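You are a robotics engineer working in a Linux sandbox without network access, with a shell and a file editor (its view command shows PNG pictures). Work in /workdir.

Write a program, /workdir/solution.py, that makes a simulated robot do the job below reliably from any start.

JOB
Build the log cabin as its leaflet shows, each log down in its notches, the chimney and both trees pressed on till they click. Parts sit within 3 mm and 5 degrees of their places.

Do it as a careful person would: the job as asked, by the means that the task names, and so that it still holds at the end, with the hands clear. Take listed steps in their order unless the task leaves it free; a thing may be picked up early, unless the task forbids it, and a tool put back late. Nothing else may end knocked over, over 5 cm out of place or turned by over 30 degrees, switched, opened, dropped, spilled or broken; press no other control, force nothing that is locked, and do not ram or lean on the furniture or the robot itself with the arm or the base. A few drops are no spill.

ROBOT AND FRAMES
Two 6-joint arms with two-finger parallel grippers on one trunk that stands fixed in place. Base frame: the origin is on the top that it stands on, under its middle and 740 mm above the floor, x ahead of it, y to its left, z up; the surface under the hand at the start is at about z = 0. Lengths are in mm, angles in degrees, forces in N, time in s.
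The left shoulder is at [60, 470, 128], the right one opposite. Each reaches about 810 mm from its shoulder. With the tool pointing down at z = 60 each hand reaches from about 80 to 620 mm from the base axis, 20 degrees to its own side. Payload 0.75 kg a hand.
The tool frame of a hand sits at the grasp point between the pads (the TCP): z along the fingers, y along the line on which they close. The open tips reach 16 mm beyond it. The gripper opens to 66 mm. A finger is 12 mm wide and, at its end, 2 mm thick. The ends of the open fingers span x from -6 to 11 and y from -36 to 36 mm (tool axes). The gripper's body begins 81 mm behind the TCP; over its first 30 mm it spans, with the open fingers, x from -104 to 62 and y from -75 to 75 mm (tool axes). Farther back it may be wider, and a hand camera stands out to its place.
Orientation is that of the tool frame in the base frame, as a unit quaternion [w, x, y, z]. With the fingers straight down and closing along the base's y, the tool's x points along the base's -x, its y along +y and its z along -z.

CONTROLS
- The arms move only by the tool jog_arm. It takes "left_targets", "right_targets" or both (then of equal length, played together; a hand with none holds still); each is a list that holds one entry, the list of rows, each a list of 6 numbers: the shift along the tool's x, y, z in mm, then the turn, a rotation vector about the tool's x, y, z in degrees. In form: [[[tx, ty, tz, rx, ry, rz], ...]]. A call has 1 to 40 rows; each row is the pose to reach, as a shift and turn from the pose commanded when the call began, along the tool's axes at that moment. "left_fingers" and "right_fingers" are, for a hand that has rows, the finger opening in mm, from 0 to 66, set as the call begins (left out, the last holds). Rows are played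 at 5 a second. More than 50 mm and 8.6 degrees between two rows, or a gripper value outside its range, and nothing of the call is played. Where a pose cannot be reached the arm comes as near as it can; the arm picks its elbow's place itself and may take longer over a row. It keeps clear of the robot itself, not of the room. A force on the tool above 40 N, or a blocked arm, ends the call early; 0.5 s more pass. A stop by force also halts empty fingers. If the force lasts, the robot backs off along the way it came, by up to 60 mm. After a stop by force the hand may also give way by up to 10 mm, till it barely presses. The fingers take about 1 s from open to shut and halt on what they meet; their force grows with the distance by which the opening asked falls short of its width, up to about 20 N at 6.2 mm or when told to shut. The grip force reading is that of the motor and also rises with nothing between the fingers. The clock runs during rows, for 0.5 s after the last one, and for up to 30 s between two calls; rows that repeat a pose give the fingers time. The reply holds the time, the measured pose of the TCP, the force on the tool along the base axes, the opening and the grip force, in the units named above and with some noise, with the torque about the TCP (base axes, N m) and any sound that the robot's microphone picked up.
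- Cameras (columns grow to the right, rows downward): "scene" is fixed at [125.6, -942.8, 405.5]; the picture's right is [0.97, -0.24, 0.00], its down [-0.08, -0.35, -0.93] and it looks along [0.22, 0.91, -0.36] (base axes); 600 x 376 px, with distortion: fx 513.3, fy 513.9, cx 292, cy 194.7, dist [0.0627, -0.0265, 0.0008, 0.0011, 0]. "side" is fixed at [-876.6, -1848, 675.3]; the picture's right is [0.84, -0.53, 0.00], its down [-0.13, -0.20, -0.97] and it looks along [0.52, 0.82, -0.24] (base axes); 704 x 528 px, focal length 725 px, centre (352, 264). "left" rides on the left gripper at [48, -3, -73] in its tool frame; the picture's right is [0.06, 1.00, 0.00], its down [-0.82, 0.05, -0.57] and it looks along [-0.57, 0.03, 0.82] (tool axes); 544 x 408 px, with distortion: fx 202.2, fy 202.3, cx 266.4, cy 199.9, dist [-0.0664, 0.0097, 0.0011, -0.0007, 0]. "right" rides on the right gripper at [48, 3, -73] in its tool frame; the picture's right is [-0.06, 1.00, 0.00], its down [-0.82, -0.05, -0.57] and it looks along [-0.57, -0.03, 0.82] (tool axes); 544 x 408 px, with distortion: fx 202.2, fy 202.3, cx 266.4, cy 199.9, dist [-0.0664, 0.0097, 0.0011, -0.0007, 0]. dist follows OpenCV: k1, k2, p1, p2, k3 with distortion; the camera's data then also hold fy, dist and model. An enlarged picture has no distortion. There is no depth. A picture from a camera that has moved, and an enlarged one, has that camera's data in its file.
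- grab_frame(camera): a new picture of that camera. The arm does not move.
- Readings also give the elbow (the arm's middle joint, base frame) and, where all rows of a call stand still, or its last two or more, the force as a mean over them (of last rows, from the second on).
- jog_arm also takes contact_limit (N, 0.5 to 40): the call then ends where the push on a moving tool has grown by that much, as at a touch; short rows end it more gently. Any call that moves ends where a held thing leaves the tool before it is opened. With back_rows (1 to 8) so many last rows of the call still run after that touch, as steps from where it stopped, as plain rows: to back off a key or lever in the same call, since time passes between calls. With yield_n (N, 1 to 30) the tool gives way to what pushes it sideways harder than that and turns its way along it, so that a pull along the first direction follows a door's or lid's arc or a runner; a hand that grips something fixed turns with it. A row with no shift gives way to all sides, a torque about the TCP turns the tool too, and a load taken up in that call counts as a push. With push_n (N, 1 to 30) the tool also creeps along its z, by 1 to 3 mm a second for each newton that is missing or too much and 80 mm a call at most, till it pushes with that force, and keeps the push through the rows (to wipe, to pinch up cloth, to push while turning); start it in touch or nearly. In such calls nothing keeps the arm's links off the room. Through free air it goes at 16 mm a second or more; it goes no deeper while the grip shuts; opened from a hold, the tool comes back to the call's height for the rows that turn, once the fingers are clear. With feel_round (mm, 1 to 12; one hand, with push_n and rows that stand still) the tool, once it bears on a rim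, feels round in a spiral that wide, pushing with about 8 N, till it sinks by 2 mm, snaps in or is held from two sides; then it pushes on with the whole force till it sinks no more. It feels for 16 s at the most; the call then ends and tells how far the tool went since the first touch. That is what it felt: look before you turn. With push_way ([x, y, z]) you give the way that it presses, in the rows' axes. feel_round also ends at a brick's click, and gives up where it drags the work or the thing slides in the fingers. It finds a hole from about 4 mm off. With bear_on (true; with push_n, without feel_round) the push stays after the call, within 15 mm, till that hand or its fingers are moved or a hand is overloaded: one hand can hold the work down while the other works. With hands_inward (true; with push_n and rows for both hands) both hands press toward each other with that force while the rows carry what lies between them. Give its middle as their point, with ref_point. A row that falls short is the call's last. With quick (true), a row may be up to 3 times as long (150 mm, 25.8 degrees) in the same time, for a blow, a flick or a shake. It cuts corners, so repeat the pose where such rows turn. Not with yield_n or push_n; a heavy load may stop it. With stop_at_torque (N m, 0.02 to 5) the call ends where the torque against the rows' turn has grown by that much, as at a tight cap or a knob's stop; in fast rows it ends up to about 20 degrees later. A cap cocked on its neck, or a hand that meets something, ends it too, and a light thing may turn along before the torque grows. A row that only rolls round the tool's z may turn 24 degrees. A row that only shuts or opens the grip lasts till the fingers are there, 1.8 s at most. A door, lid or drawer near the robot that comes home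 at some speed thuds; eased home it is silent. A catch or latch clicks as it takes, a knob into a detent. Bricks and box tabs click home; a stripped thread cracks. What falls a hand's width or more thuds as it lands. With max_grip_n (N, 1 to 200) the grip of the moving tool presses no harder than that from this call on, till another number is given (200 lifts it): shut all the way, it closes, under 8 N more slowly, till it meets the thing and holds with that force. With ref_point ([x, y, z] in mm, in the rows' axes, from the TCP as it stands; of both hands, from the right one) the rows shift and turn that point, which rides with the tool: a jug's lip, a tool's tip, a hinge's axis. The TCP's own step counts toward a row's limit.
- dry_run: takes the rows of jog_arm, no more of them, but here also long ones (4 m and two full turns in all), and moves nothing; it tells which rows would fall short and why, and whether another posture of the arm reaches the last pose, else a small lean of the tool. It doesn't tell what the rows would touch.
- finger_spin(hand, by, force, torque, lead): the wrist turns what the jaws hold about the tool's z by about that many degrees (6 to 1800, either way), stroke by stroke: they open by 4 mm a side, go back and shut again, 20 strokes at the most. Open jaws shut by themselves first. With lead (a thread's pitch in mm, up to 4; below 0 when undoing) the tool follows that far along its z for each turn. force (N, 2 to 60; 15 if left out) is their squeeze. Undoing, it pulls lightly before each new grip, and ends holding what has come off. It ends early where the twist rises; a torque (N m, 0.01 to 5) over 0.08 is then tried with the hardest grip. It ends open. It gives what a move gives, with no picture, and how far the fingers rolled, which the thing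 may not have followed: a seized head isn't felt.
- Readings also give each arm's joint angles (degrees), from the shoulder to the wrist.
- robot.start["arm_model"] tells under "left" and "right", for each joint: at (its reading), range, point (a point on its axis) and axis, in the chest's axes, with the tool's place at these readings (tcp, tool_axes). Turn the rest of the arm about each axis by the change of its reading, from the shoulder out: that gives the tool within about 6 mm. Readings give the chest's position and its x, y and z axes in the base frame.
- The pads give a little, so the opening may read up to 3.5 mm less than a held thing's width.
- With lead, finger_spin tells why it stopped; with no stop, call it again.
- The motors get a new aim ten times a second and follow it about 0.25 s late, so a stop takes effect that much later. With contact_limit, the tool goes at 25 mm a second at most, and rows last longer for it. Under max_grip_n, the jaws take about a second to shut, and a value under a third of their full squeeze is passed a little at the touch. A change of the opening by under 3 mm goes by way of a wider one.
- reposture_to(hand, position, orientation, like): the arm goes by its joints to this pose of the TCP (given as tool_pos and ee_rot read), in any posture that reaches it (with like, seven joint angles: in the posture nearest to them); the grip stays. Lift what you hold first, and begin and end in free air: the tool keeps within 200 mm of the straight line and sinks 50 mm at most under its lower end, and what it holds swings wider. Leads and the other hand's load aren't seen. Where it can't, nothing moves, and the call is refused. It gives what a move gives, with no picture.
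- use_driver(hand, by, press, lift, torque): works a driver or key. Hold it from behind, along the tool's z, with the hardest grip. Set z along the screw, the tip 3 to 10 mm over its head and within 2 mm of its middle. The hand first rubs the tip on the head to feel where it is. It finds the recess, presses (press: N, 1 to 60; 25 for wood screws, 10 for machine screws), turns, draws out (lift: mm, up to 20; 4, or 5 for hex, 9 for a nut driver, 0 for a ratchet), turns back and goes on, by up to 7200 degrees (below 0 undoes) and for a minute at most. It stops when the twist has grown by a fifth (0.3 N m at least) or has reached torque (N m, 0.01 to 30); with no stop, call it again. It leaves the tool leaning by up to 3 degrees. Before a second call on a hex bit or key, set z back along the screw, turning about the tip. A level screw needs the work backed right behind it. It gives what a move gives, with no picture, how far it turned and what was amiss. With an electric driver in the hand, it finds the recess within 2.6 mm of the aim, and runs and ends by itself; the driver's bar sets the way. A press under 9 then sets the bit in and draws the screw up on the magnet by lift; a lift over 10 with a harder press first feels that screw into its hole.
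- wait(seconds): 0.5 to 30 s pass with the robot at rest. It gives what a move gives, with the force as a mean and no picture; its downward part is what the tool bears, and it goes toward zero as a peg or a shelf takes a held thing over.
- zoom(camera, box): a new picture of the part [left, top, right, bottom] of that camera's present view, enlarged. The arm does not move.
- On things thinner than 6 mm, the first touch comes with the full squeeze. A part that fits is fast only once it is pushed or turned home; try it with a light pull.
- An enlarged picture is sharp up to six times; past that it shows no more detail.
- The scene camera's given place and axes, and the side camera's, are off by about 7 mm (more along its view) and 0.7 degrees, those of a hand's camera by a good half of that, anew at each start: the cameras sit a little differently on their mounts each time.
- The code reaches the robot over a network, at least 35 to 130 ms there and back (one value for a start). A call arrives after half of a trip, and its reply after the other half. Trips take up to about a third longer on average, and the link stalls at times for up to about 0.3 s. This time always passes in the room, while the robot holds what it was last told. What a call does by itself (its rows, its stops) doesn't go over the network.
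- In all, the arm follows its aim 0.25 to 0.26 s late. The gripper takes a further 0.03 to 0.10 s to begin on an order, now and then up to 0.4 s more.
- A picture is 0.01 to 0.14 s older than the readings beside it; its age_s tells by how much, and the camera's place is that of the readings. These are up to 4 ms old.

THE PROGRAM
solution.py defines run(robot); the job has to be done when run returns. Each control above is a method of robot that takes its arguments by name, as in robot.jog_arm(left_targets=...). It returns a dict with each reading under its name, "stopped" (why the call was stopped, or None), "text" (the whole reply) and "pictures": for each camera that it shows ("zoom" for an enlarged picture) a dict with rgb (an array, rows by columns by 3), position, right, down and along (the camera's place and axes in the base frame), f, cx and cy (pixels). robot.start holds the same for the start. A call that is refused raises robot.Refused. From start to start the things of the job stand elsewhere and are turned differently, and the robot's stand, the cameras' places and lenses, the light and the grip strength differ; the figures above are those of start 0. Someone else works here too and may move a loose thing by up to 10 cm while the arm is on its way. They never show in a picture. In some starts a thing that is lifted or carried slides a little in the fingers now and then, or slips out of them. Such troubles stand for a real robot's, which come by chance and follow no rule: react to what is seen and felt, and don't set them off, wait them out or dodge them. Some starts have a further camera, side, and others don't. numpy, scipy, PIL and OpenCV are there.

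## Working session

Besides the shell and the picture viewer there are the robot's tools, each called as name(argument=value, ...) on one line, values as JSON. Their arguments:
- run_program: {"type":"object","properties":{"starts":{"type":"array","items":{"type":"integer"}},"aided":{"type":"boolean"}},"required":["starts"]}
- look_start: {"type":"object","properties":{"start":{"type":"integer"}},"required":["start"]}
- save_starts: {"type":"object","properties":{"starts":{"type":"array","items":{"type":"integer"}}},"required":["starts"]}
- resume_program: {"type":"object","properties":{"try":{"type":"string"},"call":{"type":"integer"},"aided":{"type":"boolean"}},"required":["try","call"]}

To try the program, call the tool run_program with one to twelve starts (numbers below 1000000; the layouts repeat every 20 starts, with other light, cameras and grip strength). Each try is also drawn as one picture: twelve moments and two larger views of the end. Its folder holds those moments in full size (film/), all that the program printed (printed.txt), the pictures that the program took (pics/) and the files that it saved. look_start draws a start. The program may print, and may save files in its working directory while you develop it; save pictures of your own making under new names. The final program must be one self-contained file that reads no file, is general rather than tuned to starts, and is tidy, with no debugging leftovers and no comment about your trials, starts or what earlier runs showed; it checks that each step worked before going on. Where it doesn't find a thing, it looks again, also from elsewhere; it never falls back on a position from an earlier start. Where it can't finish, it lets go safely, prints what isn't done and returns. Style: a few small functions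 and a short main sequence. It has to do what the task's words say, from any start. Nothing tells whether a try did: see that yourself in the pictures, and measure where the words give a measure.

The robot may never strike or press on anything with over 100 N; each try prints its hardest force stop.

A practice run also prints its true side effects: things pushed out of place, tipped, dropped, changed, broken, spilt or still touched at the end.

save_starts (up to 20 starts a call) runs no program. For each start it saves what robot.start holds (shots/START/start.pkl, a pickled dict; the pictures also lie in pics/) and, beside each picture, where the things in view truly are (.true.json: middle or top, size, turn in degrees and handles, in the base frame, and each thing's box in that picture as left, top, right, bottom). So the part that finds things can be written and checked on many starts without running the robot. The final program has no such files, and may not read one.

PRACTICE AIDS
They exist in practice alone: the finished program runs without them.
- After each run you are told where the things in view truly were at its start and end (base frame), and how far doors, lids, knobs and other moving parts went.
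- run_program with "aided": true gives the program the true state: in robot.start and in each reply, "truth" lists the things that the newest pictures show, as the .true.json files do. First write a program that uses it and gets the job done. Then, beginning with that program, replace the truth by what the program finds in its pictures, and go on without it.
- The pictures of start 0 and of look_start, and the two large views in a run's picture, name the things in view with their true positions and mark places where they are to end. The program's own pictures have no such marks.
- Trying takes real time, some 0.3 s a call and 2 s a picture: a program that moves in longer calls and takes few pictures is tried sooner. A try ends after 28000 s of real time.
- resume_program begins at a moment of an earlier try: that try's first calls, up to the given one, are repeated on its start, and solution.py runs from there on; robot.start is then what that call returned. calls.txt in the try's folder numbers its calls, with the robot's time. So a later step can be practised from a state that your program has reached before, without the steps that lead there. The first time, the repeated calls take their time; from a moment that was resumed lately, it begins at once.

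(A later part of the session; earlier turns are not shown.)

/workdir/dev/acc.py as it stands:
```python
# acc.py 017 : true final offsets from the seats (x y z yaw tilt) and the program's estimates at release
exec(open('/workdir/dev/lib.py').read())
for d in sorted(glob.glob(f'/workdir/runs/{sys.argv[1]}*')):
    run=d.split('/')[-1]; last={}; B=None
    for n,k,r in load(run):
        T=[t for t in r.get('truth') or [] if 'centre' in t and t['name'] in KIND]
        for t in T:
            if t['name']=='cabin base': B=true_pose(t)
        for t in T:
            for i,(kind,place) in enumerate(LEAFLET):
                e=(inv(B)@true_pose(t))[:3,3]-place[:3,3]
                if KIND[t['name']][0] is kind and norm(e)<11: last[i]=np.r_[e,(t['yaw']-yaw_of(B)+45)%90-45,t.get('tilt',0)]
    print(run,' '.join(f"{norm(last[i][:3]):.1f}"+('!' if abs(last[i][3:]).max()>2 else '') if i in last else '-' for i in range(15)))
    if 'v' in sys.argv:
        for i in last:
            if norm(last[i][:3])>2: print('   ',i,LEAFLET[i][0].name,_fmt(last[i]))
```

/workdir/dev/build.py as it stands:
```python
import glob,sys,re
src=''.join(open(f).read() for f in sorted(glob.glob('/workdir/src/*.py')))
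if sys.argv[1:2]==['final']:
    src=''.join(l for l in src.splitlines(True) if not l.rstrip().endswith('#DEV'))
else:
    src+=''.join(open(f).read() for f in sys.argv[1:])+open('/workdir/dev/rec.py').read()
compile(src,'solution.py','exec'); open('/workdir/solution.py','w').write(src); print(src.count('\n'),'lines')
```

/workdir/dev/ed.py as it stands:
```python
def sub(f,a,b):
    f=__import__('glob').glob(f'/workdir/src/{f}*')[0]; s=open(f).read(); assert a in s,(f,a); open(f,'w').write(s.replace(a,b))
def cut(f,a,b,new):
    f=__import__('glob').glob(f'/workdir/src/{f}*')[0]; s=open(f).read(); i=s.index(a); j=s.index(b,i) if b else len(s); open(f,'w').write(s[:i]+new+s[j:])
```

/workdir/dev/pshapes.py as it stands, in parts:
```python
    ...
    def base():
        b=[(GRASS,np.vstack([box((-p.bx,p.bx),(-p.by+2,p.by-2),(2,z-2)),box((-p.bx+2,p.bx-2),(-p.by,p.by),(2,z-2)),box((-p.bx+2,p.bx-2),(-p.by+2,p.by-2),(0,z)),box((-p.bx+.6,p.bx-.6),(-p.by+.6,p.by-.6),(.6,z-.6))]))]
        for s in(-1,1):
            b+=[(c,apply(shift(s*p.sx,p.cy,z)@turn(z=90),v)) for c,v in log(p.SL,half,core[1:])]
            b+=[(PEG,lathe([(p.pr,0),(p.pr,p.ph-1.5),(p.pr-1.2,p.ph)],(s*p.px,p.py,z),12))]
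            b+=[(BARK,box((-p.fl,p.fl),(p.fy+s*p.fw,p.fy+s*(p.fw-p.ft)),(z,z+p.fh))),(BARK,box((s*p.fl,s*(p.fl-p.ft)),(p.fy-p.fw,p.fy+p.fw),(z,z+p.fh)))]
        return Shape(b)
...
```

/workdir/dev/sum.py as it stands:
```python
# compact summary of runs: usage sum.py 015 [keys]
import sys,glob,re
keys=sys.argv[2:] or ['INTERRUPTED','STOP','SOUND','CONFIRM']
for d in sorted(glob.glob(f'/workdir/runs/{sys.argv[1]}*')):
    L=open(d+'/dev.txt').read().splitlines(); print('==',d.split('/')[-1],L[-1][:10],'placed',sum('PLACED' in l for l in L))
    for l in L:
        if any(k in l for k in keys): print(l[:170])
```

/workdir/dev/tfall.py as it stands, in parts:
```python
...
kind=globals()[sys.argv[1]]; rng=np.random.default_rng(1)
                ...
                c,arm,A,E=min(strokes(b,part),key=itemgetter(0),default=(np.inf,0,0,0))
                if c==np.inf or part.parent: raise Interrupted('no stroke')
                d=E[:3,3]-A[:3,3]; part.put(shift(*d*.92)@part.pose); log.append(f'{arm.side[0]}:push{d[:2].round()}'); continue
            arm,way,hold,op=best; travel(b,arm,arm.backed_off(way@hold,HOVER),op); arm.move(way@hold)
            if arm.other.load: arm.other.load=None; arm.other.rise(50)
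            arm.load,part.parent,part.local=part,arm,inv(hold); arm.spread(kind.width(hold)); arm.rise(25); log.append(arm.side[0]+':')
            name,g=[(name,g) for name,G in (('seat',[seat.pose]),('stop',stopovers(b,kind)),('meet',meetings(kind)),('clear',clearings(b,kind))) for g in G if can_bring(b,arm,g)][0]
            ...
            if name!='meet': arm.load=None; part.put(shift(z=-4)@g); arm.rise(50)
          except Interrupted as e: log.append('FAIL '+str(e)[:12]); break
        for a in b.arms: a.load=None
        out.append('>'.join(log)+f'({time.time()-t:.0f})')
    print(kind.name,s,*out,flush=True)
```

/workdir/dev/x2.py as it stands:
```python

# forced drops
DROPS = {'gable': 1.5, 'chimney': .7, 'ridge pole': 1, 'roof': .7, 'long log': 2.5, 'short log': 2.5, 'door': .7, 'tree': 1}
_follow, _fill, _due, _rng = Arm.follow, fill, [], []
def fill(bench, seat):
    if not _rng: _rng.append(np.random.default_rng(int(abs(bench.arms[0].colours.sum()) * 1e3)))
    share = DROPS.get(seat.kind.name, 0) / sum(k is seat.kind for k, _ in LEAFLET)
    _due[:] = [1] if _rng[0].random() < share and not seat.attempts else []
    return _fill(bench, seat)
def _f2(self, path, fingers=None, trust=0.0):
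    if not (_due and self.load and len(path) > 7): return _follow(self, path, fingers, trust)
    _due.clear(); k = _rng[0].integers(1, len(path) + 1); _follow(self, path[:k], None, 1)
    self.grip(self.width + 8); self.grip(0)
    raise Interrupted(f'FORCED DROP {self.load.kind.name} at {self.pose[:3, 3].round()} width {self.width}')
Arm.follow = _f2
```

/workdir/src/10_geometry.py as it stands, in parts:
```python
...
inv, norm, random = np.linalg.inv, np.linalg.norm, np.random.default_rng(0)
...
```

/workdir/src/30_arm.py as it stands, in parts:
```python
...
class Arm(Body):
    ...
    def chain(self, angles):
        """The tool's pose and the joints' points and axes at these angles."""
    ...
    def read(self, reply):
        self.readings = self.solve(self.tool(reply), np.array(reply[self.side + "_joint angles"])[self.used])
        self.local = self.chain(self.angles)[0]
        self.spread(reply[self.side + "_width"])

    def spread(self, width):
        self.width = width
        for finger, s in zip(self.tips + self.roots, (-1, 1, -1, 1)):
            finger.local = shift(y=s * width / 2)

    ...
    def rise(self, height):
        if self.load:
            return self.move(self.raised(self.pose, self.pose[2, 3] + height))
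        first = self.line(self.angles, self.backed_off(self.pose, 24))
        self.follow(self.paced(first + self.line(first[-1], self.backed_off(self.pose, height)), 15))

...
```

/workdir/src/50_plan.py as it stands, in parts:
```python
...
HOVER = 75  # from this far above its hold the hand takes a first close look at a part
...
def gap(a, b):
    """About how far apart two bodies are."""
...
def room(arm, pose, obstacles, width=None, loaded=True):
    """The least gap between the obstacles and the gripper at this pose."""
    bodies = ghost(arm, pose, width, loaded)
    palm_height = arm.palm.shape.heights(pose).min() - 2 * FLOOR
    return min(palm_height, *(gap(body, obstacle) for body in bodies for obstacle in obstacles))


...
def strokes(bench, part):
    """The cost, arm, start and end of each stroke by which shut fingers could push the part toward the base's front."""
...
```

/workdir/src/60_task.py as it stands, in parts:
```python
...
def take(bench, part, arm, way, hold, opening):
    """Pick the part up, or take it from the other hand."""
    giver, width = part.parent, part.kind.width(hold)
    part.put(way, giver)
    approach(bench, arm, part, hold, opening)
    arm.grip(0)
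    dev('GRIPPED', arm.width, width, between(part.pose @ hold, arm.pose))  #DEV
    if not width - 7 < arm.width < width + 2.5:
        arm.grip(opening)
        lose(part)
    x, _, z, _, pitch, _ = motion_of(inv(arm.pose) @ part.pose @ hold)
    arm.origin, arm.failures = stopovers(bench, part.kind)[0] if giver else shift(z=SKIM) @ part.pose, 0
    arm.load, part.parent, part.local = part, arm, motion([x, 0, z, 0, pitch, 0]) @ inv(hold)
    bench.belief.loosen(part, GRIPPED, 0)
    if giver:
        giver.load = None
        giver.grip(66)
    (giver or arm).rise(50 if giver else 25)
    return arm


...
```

```bash
cd /workdir && python3 - <<'E'
s=open('dev/tfall.py').read()
s=s.replace("                if c==np.inf or part.parent: raise","""                if c==np.inf: print('   ',(inv(b.base.pose)@part.pose)[:3].round(2).tolist(),[(p.kind.name,round(gap(p,part))) for p in b.standing if gap(p,part)<20 and p is not part],{tuple((E-A)[:2,3].round().tolist()) for _,_,A,E in strokes(b,part)})
                if c==np.inf or part.parent: raise""")
s=s.replace("except Interrupted as e: log.append('FAIL '+str(e)[:12]); break","""except Interrupted as e:
            log.append('FAIL '+str(e)[:12]); import traceback
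            if 'way' in str(e):
                tb=e.__traceback__
                while tb.tb_next: tb=tb.tb_next
                L=tb.tb_frame.f_locals; print('   ',L['arm'].side,L['start'][:3,3],L['start'][:3,2],L['pose'][:3,3],L['wanted'],[round(room(L['arm'],L['arm'].chain(a)[0],L['obstacles'],L['width'])) for a in L['way']])
            break""")
open('dev/tfall.py','w').write(s)
E
export OMP_NUM_THREADS=1; ( (for k in SHORT_LOG TREE; do timeout 280 python3 dev/tfall.py $k 11 gap; done ) > /tmp/a1 2>&1 &  (for k in PANEL  ; do timeout 280 python3 dev/tfall.py $k 10 gap; done) > /tmp/a2 2>&1; wait); cat /tmp/a1 /tmp/a2 | cut -c1-300
```

```text
    [[1.0, -0.01, 0.04, -176.0], [0.04, 0.24, -0.97, 45.88], [0.0, 0.97, 0.24, 10.67]] [('base', 3), ('long log', 8)] {(-59.0, -10.0), (-10.0, 59.0), (-49.0, 35.0)}
    [[-1.0, -0.0, 0.01, -174.0], [0.01, -0.24, 0.97, 47.58], [0.0, 0.97, 0.24, 10.67]] [('base', 1), ('long log', 8)] {(-47.0, 37.0), (-60.0, -7.0), (-7.0, 60.0)}
short log 11 FAIL no stroke(10) l:stop>r:seat(12) l:seat(7) l:seat(2) l:seat(5) FAIL no stroke(9)
    right [230.    -8.33 254.99] [ 0.    0.77 -0.64] [ 280. -340.  290.] -2.0814492598277994 [-24, -29, -21, -9, 4, 16, 20, 20, 20, 20, 20, 20, 20, 20, 20, 20, 20, 20, 20, 20, 20]
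    right [230.    -8.33 254.99] [ 0.    0.77 -0.64] [ 280. -340.  290.] -2.0814492598277994 [-24, -29, -21, -9, 4, 16, 20, 20, 20, 20, 20, 20, 20, 20, 20, 20, 20, 20, 20, 20, 20]
tree 11 r:meet>l:seat>FAIL there is no (28) r:meet>l:seat(20) r:meet>l:seat(27) r:meet>l:seat(17) r:meet>l:seat>FAIL there is no (30) r:meet>l:seat(18)
    [[0.99, 0.0, -0.11, 123.08], [-0.11, 0.0, -0.99, -50.63], [0.0, 1.0, 0.0, 4.3]] [('base', -7)] {(-12.0, -59.0), (33.0, -50.0), (-50.0, -33.0)}
door 10 r:stop>l:seat(4) r:push[-60.   5.]>r:push[-60.   5.]>l:clear>r:stop>l:seat(34) r:push[-60.  -3.]>r:clear>r:stop>l:seat(23) r:push[-60.   4.]>r:push[-60.   4.]>r:meet>l:seat(37) r:push[-59.  12.]>FAIL no stroke(33) r:push[-60.   4.]>r:push[-60.   4.]>r:clear>r:stop>l:seat(31)
```

```bash
cd /workdir && python3 - <<'E'
exec(open('dev/ed.py').read())
sub('60','rise(50 if giver else 25)','rise(HOVER if giver else 25)')
s=open('dev/tfall.py').read()
s=s.replace("if arm.other.load: arm.other.load=None; arm.other.rise(50)","giv=arm.other.load\n            if giv: arm.other.load=None; arm.other.spread(66); arm.other.rise(HOVER)").replace("arm.rise(25);","giv or arm.rise(25);")
open('dev/tfall.py','w').write(s)
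E
export OMP_NUM_THREADS=1; timeout 280 python3 dev/tfall.py TREE 11 gap | cut -c1-300; python3 dev/build.py dev/x2.py
```

```text
tree 11 r:meet>l:seat(28) r:meet>l:seat(20) r:meet>l:seat(29) r:meet>l:seat(18) r:meet>l:seat(31) r:meet>l:seat(17)
1672 lines
```

run_program(starts=[70,71,72,73], aided=true)

```text
start 70: the program ran to its end; ended at 1928 s after 1113 calls; force stops 1, the hardest at 40 N; side effects: none; picture: runs/025_start70/film.png
truly, at the start (base frame, mm): cabin base middle [308.0, 52.0, 15.0], turned -93.0 degrees; long log middle [207.0, 317.0, 21.0], turned -93.0 degrees; long log middle [260.0, 314.0, 21.0], turned -93.0 degrees; short log middle [216.0, 497.0, 21.0], turned -93.0 degrees; short log middle [269.0, 494.0, 21.0], turned -93.0 degrees; long log middle [313.0, 312.0, 21.0], turned -93.0 degrees; long log middle [366.0, 309.0, 21.0], turned -93.0 degrees; short log middle [322.0, 492.0, 21.0], turned -93.0 degrees; short log middle [375.0, 489.0, 21.0], turned -93.0 degrees; long log middle [419.0, 307.0, 21.0], turned -93.0 degrees; long log middle [472.0, 304.0, 21.0], turned -93.0 degrees; gable middle [436.0, 486.0, 37.0], turned -93.0 degrees; gable middle [490.0, -215.0, 37.0], turned -90.0 degrees; ridge pole middle [491.0, -385.0, 16.0], turned -90.0 degrees; cabin door panel middle [350.0, -196.0, 35.0], turned -90.0 degrees; cabin roof middle [366.0, -380.0, 46.0], turned -90.0 degrees
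truly, at the end (base frame, mm): cabin base middle [308.0, 52.0, 15.0], turned -93.0 degrees; long log middle [292.0, 52.0, 77.0], turned -93.0 degrees; long log middle [291.0, 53.0, 30.0], turned -93.0 degrees; short log middle [326.0, -10.0, 65.0], turned 177.0 degrees; short log middle [332.0, 111.0, 65.0], turned -3.0 degrees; long log middle [291.0, 52.0, 53.0], turned -92.0 degrees; long log middle [366.0, 48.0, 77.0], turned -93.0 degrees; short log middle [325.0, -9.0, 42.0], turned -2.0 degrees; short log middle [331.0, 110.0, 42.0], turned -2.0 degrees; long log middle [366.0, 49.0, 53.0], turned -93.0 degrees; long log middle [365.0, 49.0, 30.0], turned -93.0 degrees; gable middle [332.0, 109.0, 105.0], turned -3.0 degrees; gable middle [325.0, -9.0, 105.0], turned -3.0 degrees; ridge pole middle [329.0, 50.0, 126.0], turned -93.0 degrees; cabin door panel middle [270.0, 53.0, 44.0], turned 87.0 degrees; cabin roof middle [329.0, 50.0, 127.0], turned -93.0 degrees
 100  116 INTERRUPTED FORCED DROP long log at [300.  68.  80.] width 0.0
 153  212 INTERRUPTED FORCED DROP short log at [414. 358. 120.] width 0.0
 294  484 INTERRUPTED FORCED DROP short log at [423. 157. 117.] width 0.0
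 364  634 INTERRUPTED stopped in row 10 (left hand): the held thing left the tool; the commanded pose is now t
 444  760 INTERRUPTED FORCED DROP short log at [376. 306. 122.] width 0.2
 505  857 INTERRUPTED FORCED DROP short log at [302. 436. 158.] width 0.0
 637 1058 INTERRUPTED FORCED DROP gable at [449. 405. 153.] width 0.0
 656 1096 INTERRUPTED stopped in row 15 (left hand): the held thing left the tool; the commanded pose is now t
 735 1245 INTERRUPTED FORCED DROP gable at [ 442. -131.  149.] width 0.0
 796 1351 INTERRUPTED FORCED DROP ridge pole at [ 489. -182.  120.] width 0.1
 852 1443 INTERRUPTED FORCED DROP door at [ 364. -202.  228.] width 0.0
 880 1504 INTERRUPTED there is no free way
 942 1605 INTERRUPTED the chimney is not where it was
 965 1655 INTERRUPTED FORCED DROP chimney at [327.   0. 215.] width 0.1
1041 1798 INTERRUPTED FORCED DROP tree at [ 250. -199.  238.] width 0.0
The cabin is built.

start 71: the program ran to its end; ended at 1426 s after 734 calls; force stops 0; side effects: none; picture: runs/025_start71/film.png
truly, at the start (base frame, mm): cabin base middle [282.0, 35.0, 15.0], turned -84.0 degrees; long log middle [237.0, 275.0, 21.0], turned -90.0 degrees; long log middle [290.0, 275.0, 21.0], turned -90.0 degrees; short log middle [237.0, 455.0, 21.0], turned -90.0 degrees; short log middle [290.0, 455.0, 21.0], turned -90.0 degrees; long log middle [343.0, 275.0, 21.0], turned -90.0 degrees; long log middle [396.0, 275.0, 21.0], turned -90.0 degrees; short log middle [343.0, 455.0, 21.0], turned -90.0 degrees; short log middle [396.0, 455.0, 21.0], turned -90.0 degrees; long log middle [449.0, 275.0, 21.0], turned -90.0 degrees; long log middle [502.0, 275.0, 21.0], turned -90.0 degrees; gable middle [457.0, 455.0, 37.0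], turned -90.0 degrees; gable middle [476.0, -237.0, 37.0], turned -95.0 degrees; ridge pole middle [462.0, -406.0, 16.0], turned -95.0 degrees; cabin door panel middle [338.0, -205.0, 35.0], turned -95.0 degrees; cabin roof middle [338.0, -391.0, 46.0], turned -95.0 degrees
truly, at the end (base frame, mm): cabin base middle [282.0, 35.0, 15.0], turned -84.0 degrees; long log middle [264.0, 34.0, 30.0], turned -84.0 degrees; long log middle [266.0, 33.0, 54.0], turned -83.0 degrees; short log middle [295.0, 95.0, 66.0], turned 7.0 degrees; short log middle [141.0, 22.0, 11.0], turned -84.0 degrees; long log middle [343.0, 280.0, 21.0], turned -90.0 degrees; long log middle [340.0, 40.0, 54.0], turned -84.0 degrees; short log middle [295.0, 96.0, 42.0], turned 6.0 degrees; short log middle [309.0, -23.0, 42.0], turned -174.0 degrees; long log middle [339.0, 42.0, 30.0], turned -84.0 degrees; long log middle [502.0, 275.0, 21.0], turned -90.0 degrees; gable middle [457.0, 455.0, 37.0], turned -90.0 degrees; gable middle [476.0, -237.0, 37.0], turned -95.0 degrees; ridge pole middle [462.0, -406.0, 16.0], turned -95.0 degrees; cabin door panel middle [338.0, -205.0, 35.0], turned -95.0 degrees; cabin roof middle [338.0, -391.0, 46.0], turned -95.0 degrees
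 120  147 INTERRUPTED FORCED DROP short log at [374. 248. 102.] width 0.1
 249  325 INTERRUPTED FORCED DROP long log at [307. 199. 103.] width 0.1
 318  436 INTERRUPTED FORCED DROP short log at [339. 170. 110.] width 0.0
 335  495 INTERRUPTED the short log is not where it was
 379  614 INTERRUPTED no hand could take the short log as it lay
 405  674 INTERRUPTED FORCED DROP short log at [305. 109. 120.] width 0.0
 456  754 INTERRUPTED the short log did not go down
 489  785 INTERRUPTED the short log is not where it was
Not done: short log, long log, long log, gable, gable, ridge pole, door, roof, chimney, tree, tree

start 72: the program ran to its end; ended at 2349 s after 1303 calls; force stops 2, the hardest at 40 N; side effects: none; picture: runs/025_start72/film.png
truly, at the start (base frame, mm): cabin base middle [328.0, 31.0, 15.0], turned -88.0 degrees; long log middle [214.0, 267.0, 21.0], turned -92.0 degrees; long log middle [267.0, 265.0, 21.0], turned -92.0 degrees; short log middle [221.0, 447.0, 21.0], turned -92.0 degrees; short log middle [274.0, 445.0, 21.0], turned -92.0 degrees; long log middle [320.0, 263.0, 21.0], turned -92.0 degrees; long log middle [373.0, 261.0, 21.0], turned -92.0 degrees; short log middle [327.0, 443.0, 21.0], turned -92.0 degrees; short log middle [380.0, 441.0, 21.0], turned -92.0 degrees; long log middle [426.0, 259.0, 21.0], turned -92.0 degrees; long log middle [479.0, 256.0, 21.0], turned -92.0 degrees; gable middle [441.0, 438.0, 37.0], turned -92.0 degrees; gable middle [471.0, -245.0, 37.0], turned -100.0 degrees; ridge pole middle [442.0, -413.0, 16.0], turned -100.0 degrees; cabin door panel middle [336.0, -202.0, 35.0], turned -100.0 degrees; cabin roof middle [320.0, -387.0, 46.0], turned -100.0 degrees
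truly, at the end (base frame, mm): cabin base middle [330.0, 20.0, 15.0], turned -88.0 degrees; long log middle [315.0, 18.0, 77.0], turned -88.0 degrees; long log middle [313.0, 19.0, 30.0], turned -88.0 degrees; short log middle [351.0, 80.0, 65.0], turned 2.0 degrees; short log middle [356.0, -40.0, 65.0], turned 2.0 degrees; long log middle [315.0, 19.0, 53.0], turned -88.0 degrees; long log middle [390.0, 22.0, 77.0], turned -88.0 degrees; short log middle [353.0, -39.0, 42.0], turned -178.0 degrees; short log middle [350.0, 80.0, 42.0], turned -178.0 degrees; long log middle [388.0, 22.0, 30.0], turned -88.0 degrees; long log middle [390.0, 22.0, 53.0], turned -88.0 degrees; gable middle [349.0, 80.0, 105.0], turned -177.0 degrees; gable middle [354.0, -40.0, 105.0], turned -177.0 degrees; ridge pole middle [351.0, 20.0, 126.0], turned 93.0 degrees; cabin door panel middle [292.0, 18.0, 44.0], turned -88.0 degrees; cabin roof middle [352.0, 19.0, 127.0], turned -87.0 degrees
 117  132 INTERRUPTED FORCED DROP short log at [380. 437.  68.] width 0.1
 170  220 INTERRUPTED FORCED DROP short log at [355. -15.  94.] width 0.1
 247  336 INTERRUPTED FORCED DROP long log at [330.  79. 101.] width 0.0
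 303  445 INTERRUPTED FORCED DROP short log at [366. 142. 113.] width 0.2
 348  544 INTERRUPTED no hand could take the short log as it lay
 365  596 INTERRUPTED the short log is not where it was
 383  641 INTERRUPTED stopped in row 4 (left hand): the force on the tool passed its limit at 40 N (the readin
 393  661 INTERRUPTED stopped in row 8 (left hand): the force on the tool passed its limit at 40 N (the readin
 406  685 INTERRUPTED stopped in row 1 (left hand): the held thing left the tool; the commanded pose is now th
 510  908 INTERRUPTED FORCED DROP long log at [374. 265. 115.] width 0.0
 590 1034 INTERRUPTED FORCED DROP gable at [353.  84. 149.] width 0.0
 765 1407 INTERRUPTED the gable is not where it was
 832 1568 INTERRUPTED no hand could take the gable as it lay
 872 1635 INTERRUPTED the gable did not go down
 981 1772 INTERRUPTED the gable is not where it was
1030 1849 INTERRUPTED FORCED DROP ridge pole at [ 450. -408.   80.] width 0.0
1077 1929 INTERRUPTED FORCED DROP door at [ 336. -204.  168.] width 0.0
1170 2088 INTERRUPTED FORCED DROP chimney at [ 231. -314.  106.] width 0.1
1237 2231 INTERRUPTED FORCED DROP tree at [ 273. -110.  163.] width 0.0
The cabin is built.

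start 73: the program ran to its end; ended at 2330 s after 1308 calls; force stops 0; side effects: none; picture: runs/025_start73/film.png
truly, at the start (base frame, mm): cabin base middle [326.0, 33.0, 15.0], turned -86.0 degrees; long log middle [216.0, 308.0, 21.0], turned -88.0 degrees; long log middle [269.0, 309.0, 21.0], turned -88.0 degrees; short log middle [210.0, 487.0, 21.0], turned -88.0 degrees; short log middle [263.0, 489.0, 21.0], turned -88.0 degrees; long log middle [322.0, 311.0, 21.0], turned -88.0 degrees; long log middle [375.0, 313.0, 21.0], turned -88.0 degrees; short log middle [316.0, 491.0, 21.0], turned -88.0 degrees; short log middle [369.0, 493.0, 21.0], turned -88.0 degrees; long log middle [428.0, 314.0, 21.0], turned -88.0 degrees; long log middle [481.0, 316.0, 21.0], turned -88.0 degrees; gable middle [430.0, 495.0, 37.0], turned -88.0 degrees; gable middle [459.0, -177.0, 37.0], turned -87.0 degrees; ridge pole middle [467.0, -347.0, 16.0], turned -87.0 degrees; cabin door panel middle [318.0, -164.0, 35.0], turned -87.0 degrees; cabin roof middle [342.0, -348.0, 46.0], turned -87.0 degrees
truly, at the end (base frame, mm): cabin base middle [326.0, 33.0, 15.0], turned -86.0 degrees; long log middle [310.0, 31.0, 53.0], turned -86.0 degrees; long log middle [309.0, 33.0, 30.0], turned -86.0 degrees; short log middle [351.0, -26.0, 65.0], turned -175.0 degrees; short log middle [344.0, 94.0, 65.0], turned -176.0 degrees; long log middle [309.0, 32.0, 77.0], turned -86.0 degrees; long log middle [385.0, 38.0, 77.0], turned -86.0 degrees; short log middle [351.0, -26.0, 42.0], turned -176.0 degrees; short log middle [344.0, 94.0, 42.0], turned -176.0 degrees; long log middle [384.0, 37.0, 53.0], turned -86.0 degrees; long log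 middle [384.0, 38.0, 30.0], turned -87.0 degrees; gable middle [343.0, 94.0, 105.0], turned 4.0 degrees; gable middle [350.0, -24.0, 105.0], turned -176.0 degrees; ridge pole middle [347.0, 36.0, 126.0], turned -87.0 degrees; cabin door panel middle [289.0, 31.0, 44.0], turned 93.0 degrees; cabin roof middle [346.0, 35.0, 127.0], turned -86.0 degrees
  85  101 INTERRUPTED FORCED DROP long log at [274. 311.  65.] width 0.0
 134  194 INTERRUPTED FORCED DROP short log at [352.  95. 114.] width 0.1
 185  274 INTERRUPTED FORCED DROP short log at [430. 298. 122.] width 0.0
 195  296 INTERRUPTED the short log has moved
 262  385 INTERRUPTED FORCED DROP long log at [315.  60. 100.] width 0.1
 311  469 INTERRUPTED FORCED DROP short log at [309. 447. 113.] width 0.0
 392  592 INTERRUPTED FORCED DROP long log at [411. 196. 143.] width 0.1
 438  672 INTERRUPTED FORCED DROP long log at [333.  73. 140.] width 0.0
 595 1041 INTERRUPTED no long log is to be seen
 700 1272 INTERRUPTED the long log did not go down
 866 1589 INTERRUPTED FORCED DROP gable at [448. 354. 150.] width 0.0
 927 1701 INTERRUPTED FORCED DROP gable at [ 464. -172.  145.] width 0.0
 978 1779 INTERRUPTED FORCED DROP ridge pole at [ 480. -279.  134.] width 0.0
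1032 1870 INTERRUPTED FORCED DROP door at [308.  -4. 208.] width 0.0
1142 2075 INTERRUPTED FORCED DROP roof at [ 396. -274.  230.] width 0.2
The cabin is built.
```

```bash
cd /workdir; wc -l src/*; python3 dev/acc.py 025 v | tail -90; python3 dev/sum.py 025 SOUND | tail -60
```

```text
  117 src/10_geometry.py
  130 src/15_parts.py
  327 src/20_vision.py
   87 src/25_search.py
  258 src/30_arm.py
  183 src/40_bench.py
  196 src/50_plan.py
  317 src/60_task.py
 1615 total
025_start70 0.4 0.5 0.9! 0.3! 0.8! 1.1 1.0! 1.6 1.2 1.8 2.1 0.3 1.4 1.0 1.5
    10 gable [1.82 .98 .20 .00 .00]
025_start71 1.0 1.0 1.0! 1.0 1.4 1.5 2.0 4.7! 7.0 10.4 - - - - -
    7 short log [-.49 .89 4.6 .00 138]
    8 long log [-.22 -2.17 6.7 .00 .00]
    9 long log [-.89 -.51 -10.3 .00 2]
025_start72 0.5 0.6 2.2 1.0 2.6 2.6! 3.2 4.0 2.6 2.9 1.3 2.1 1.2! 0.7 2.7
    4 long log [.10 2.53 -.50 .00 .00]
    5 long log [.48 2.47 -.50 .00 180]
    6 short log [.77 3.08 -.40 .00 .00]
    2 short log [.73 2.08 .30 .00 .00]
    7 short log [.87 3.89 -.40 .00 .00]
    9 long log [1.48 2.44 -.30 .00 .00]
    8 long log [.10 2.53 -.30 .00 .00]
    11 gable [.80 1.89 .20 1 .00]
    14 roof [1.77 1.95 .50 1 .00]
025_start73 1.2 1.3 2.3 1.1! 0.8 1.7 2.3 1.1 1.9 0.6 1.3 1.5 1.9! 1.1 0.8
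    2 short log [.40 2.21 .30 .00 .00]
    6 short log [.40 2.21 -.40 .00 .00]
== 025_start70 1112 1925  placed 18
 636 1057 SOUND heard: thud
 734 1244 SOUND heard: thud
 795 1350 SOUND heard: thud
 851 1442 SOUND heard: thud
1025 1771 SOUND heard: snap
1040 1797 SOUND heard: thud
1077 1869 SOUND heard: snap
1107 1917 SOUND heard: snap
== 025_start71  732 1412  placed 7
== 025_start72 1302 2346  placed 18
 509  907 SOUND heard: thud
1076 1928 SOUND heard: thud
1221 2200 SOUND heard: snap
1236 2230 SOUND heard: thud
1269 2292 SOUND heard: snap
1297 2338 SOUND heard: snap
== 025_start73 1307 2327  placed 18
 391  591 SOUND heard: thud
 865 1588 SOUND heard: thud
 926 1700 SOUND heard: thud
 977 1777 SOUND heard: thud
1141 2074 SOUND heard: thud
1233 2206 SOUND heard: snap
1273 2272 SOUND heard: snap
1302 2319 SOUND heard: snap
```

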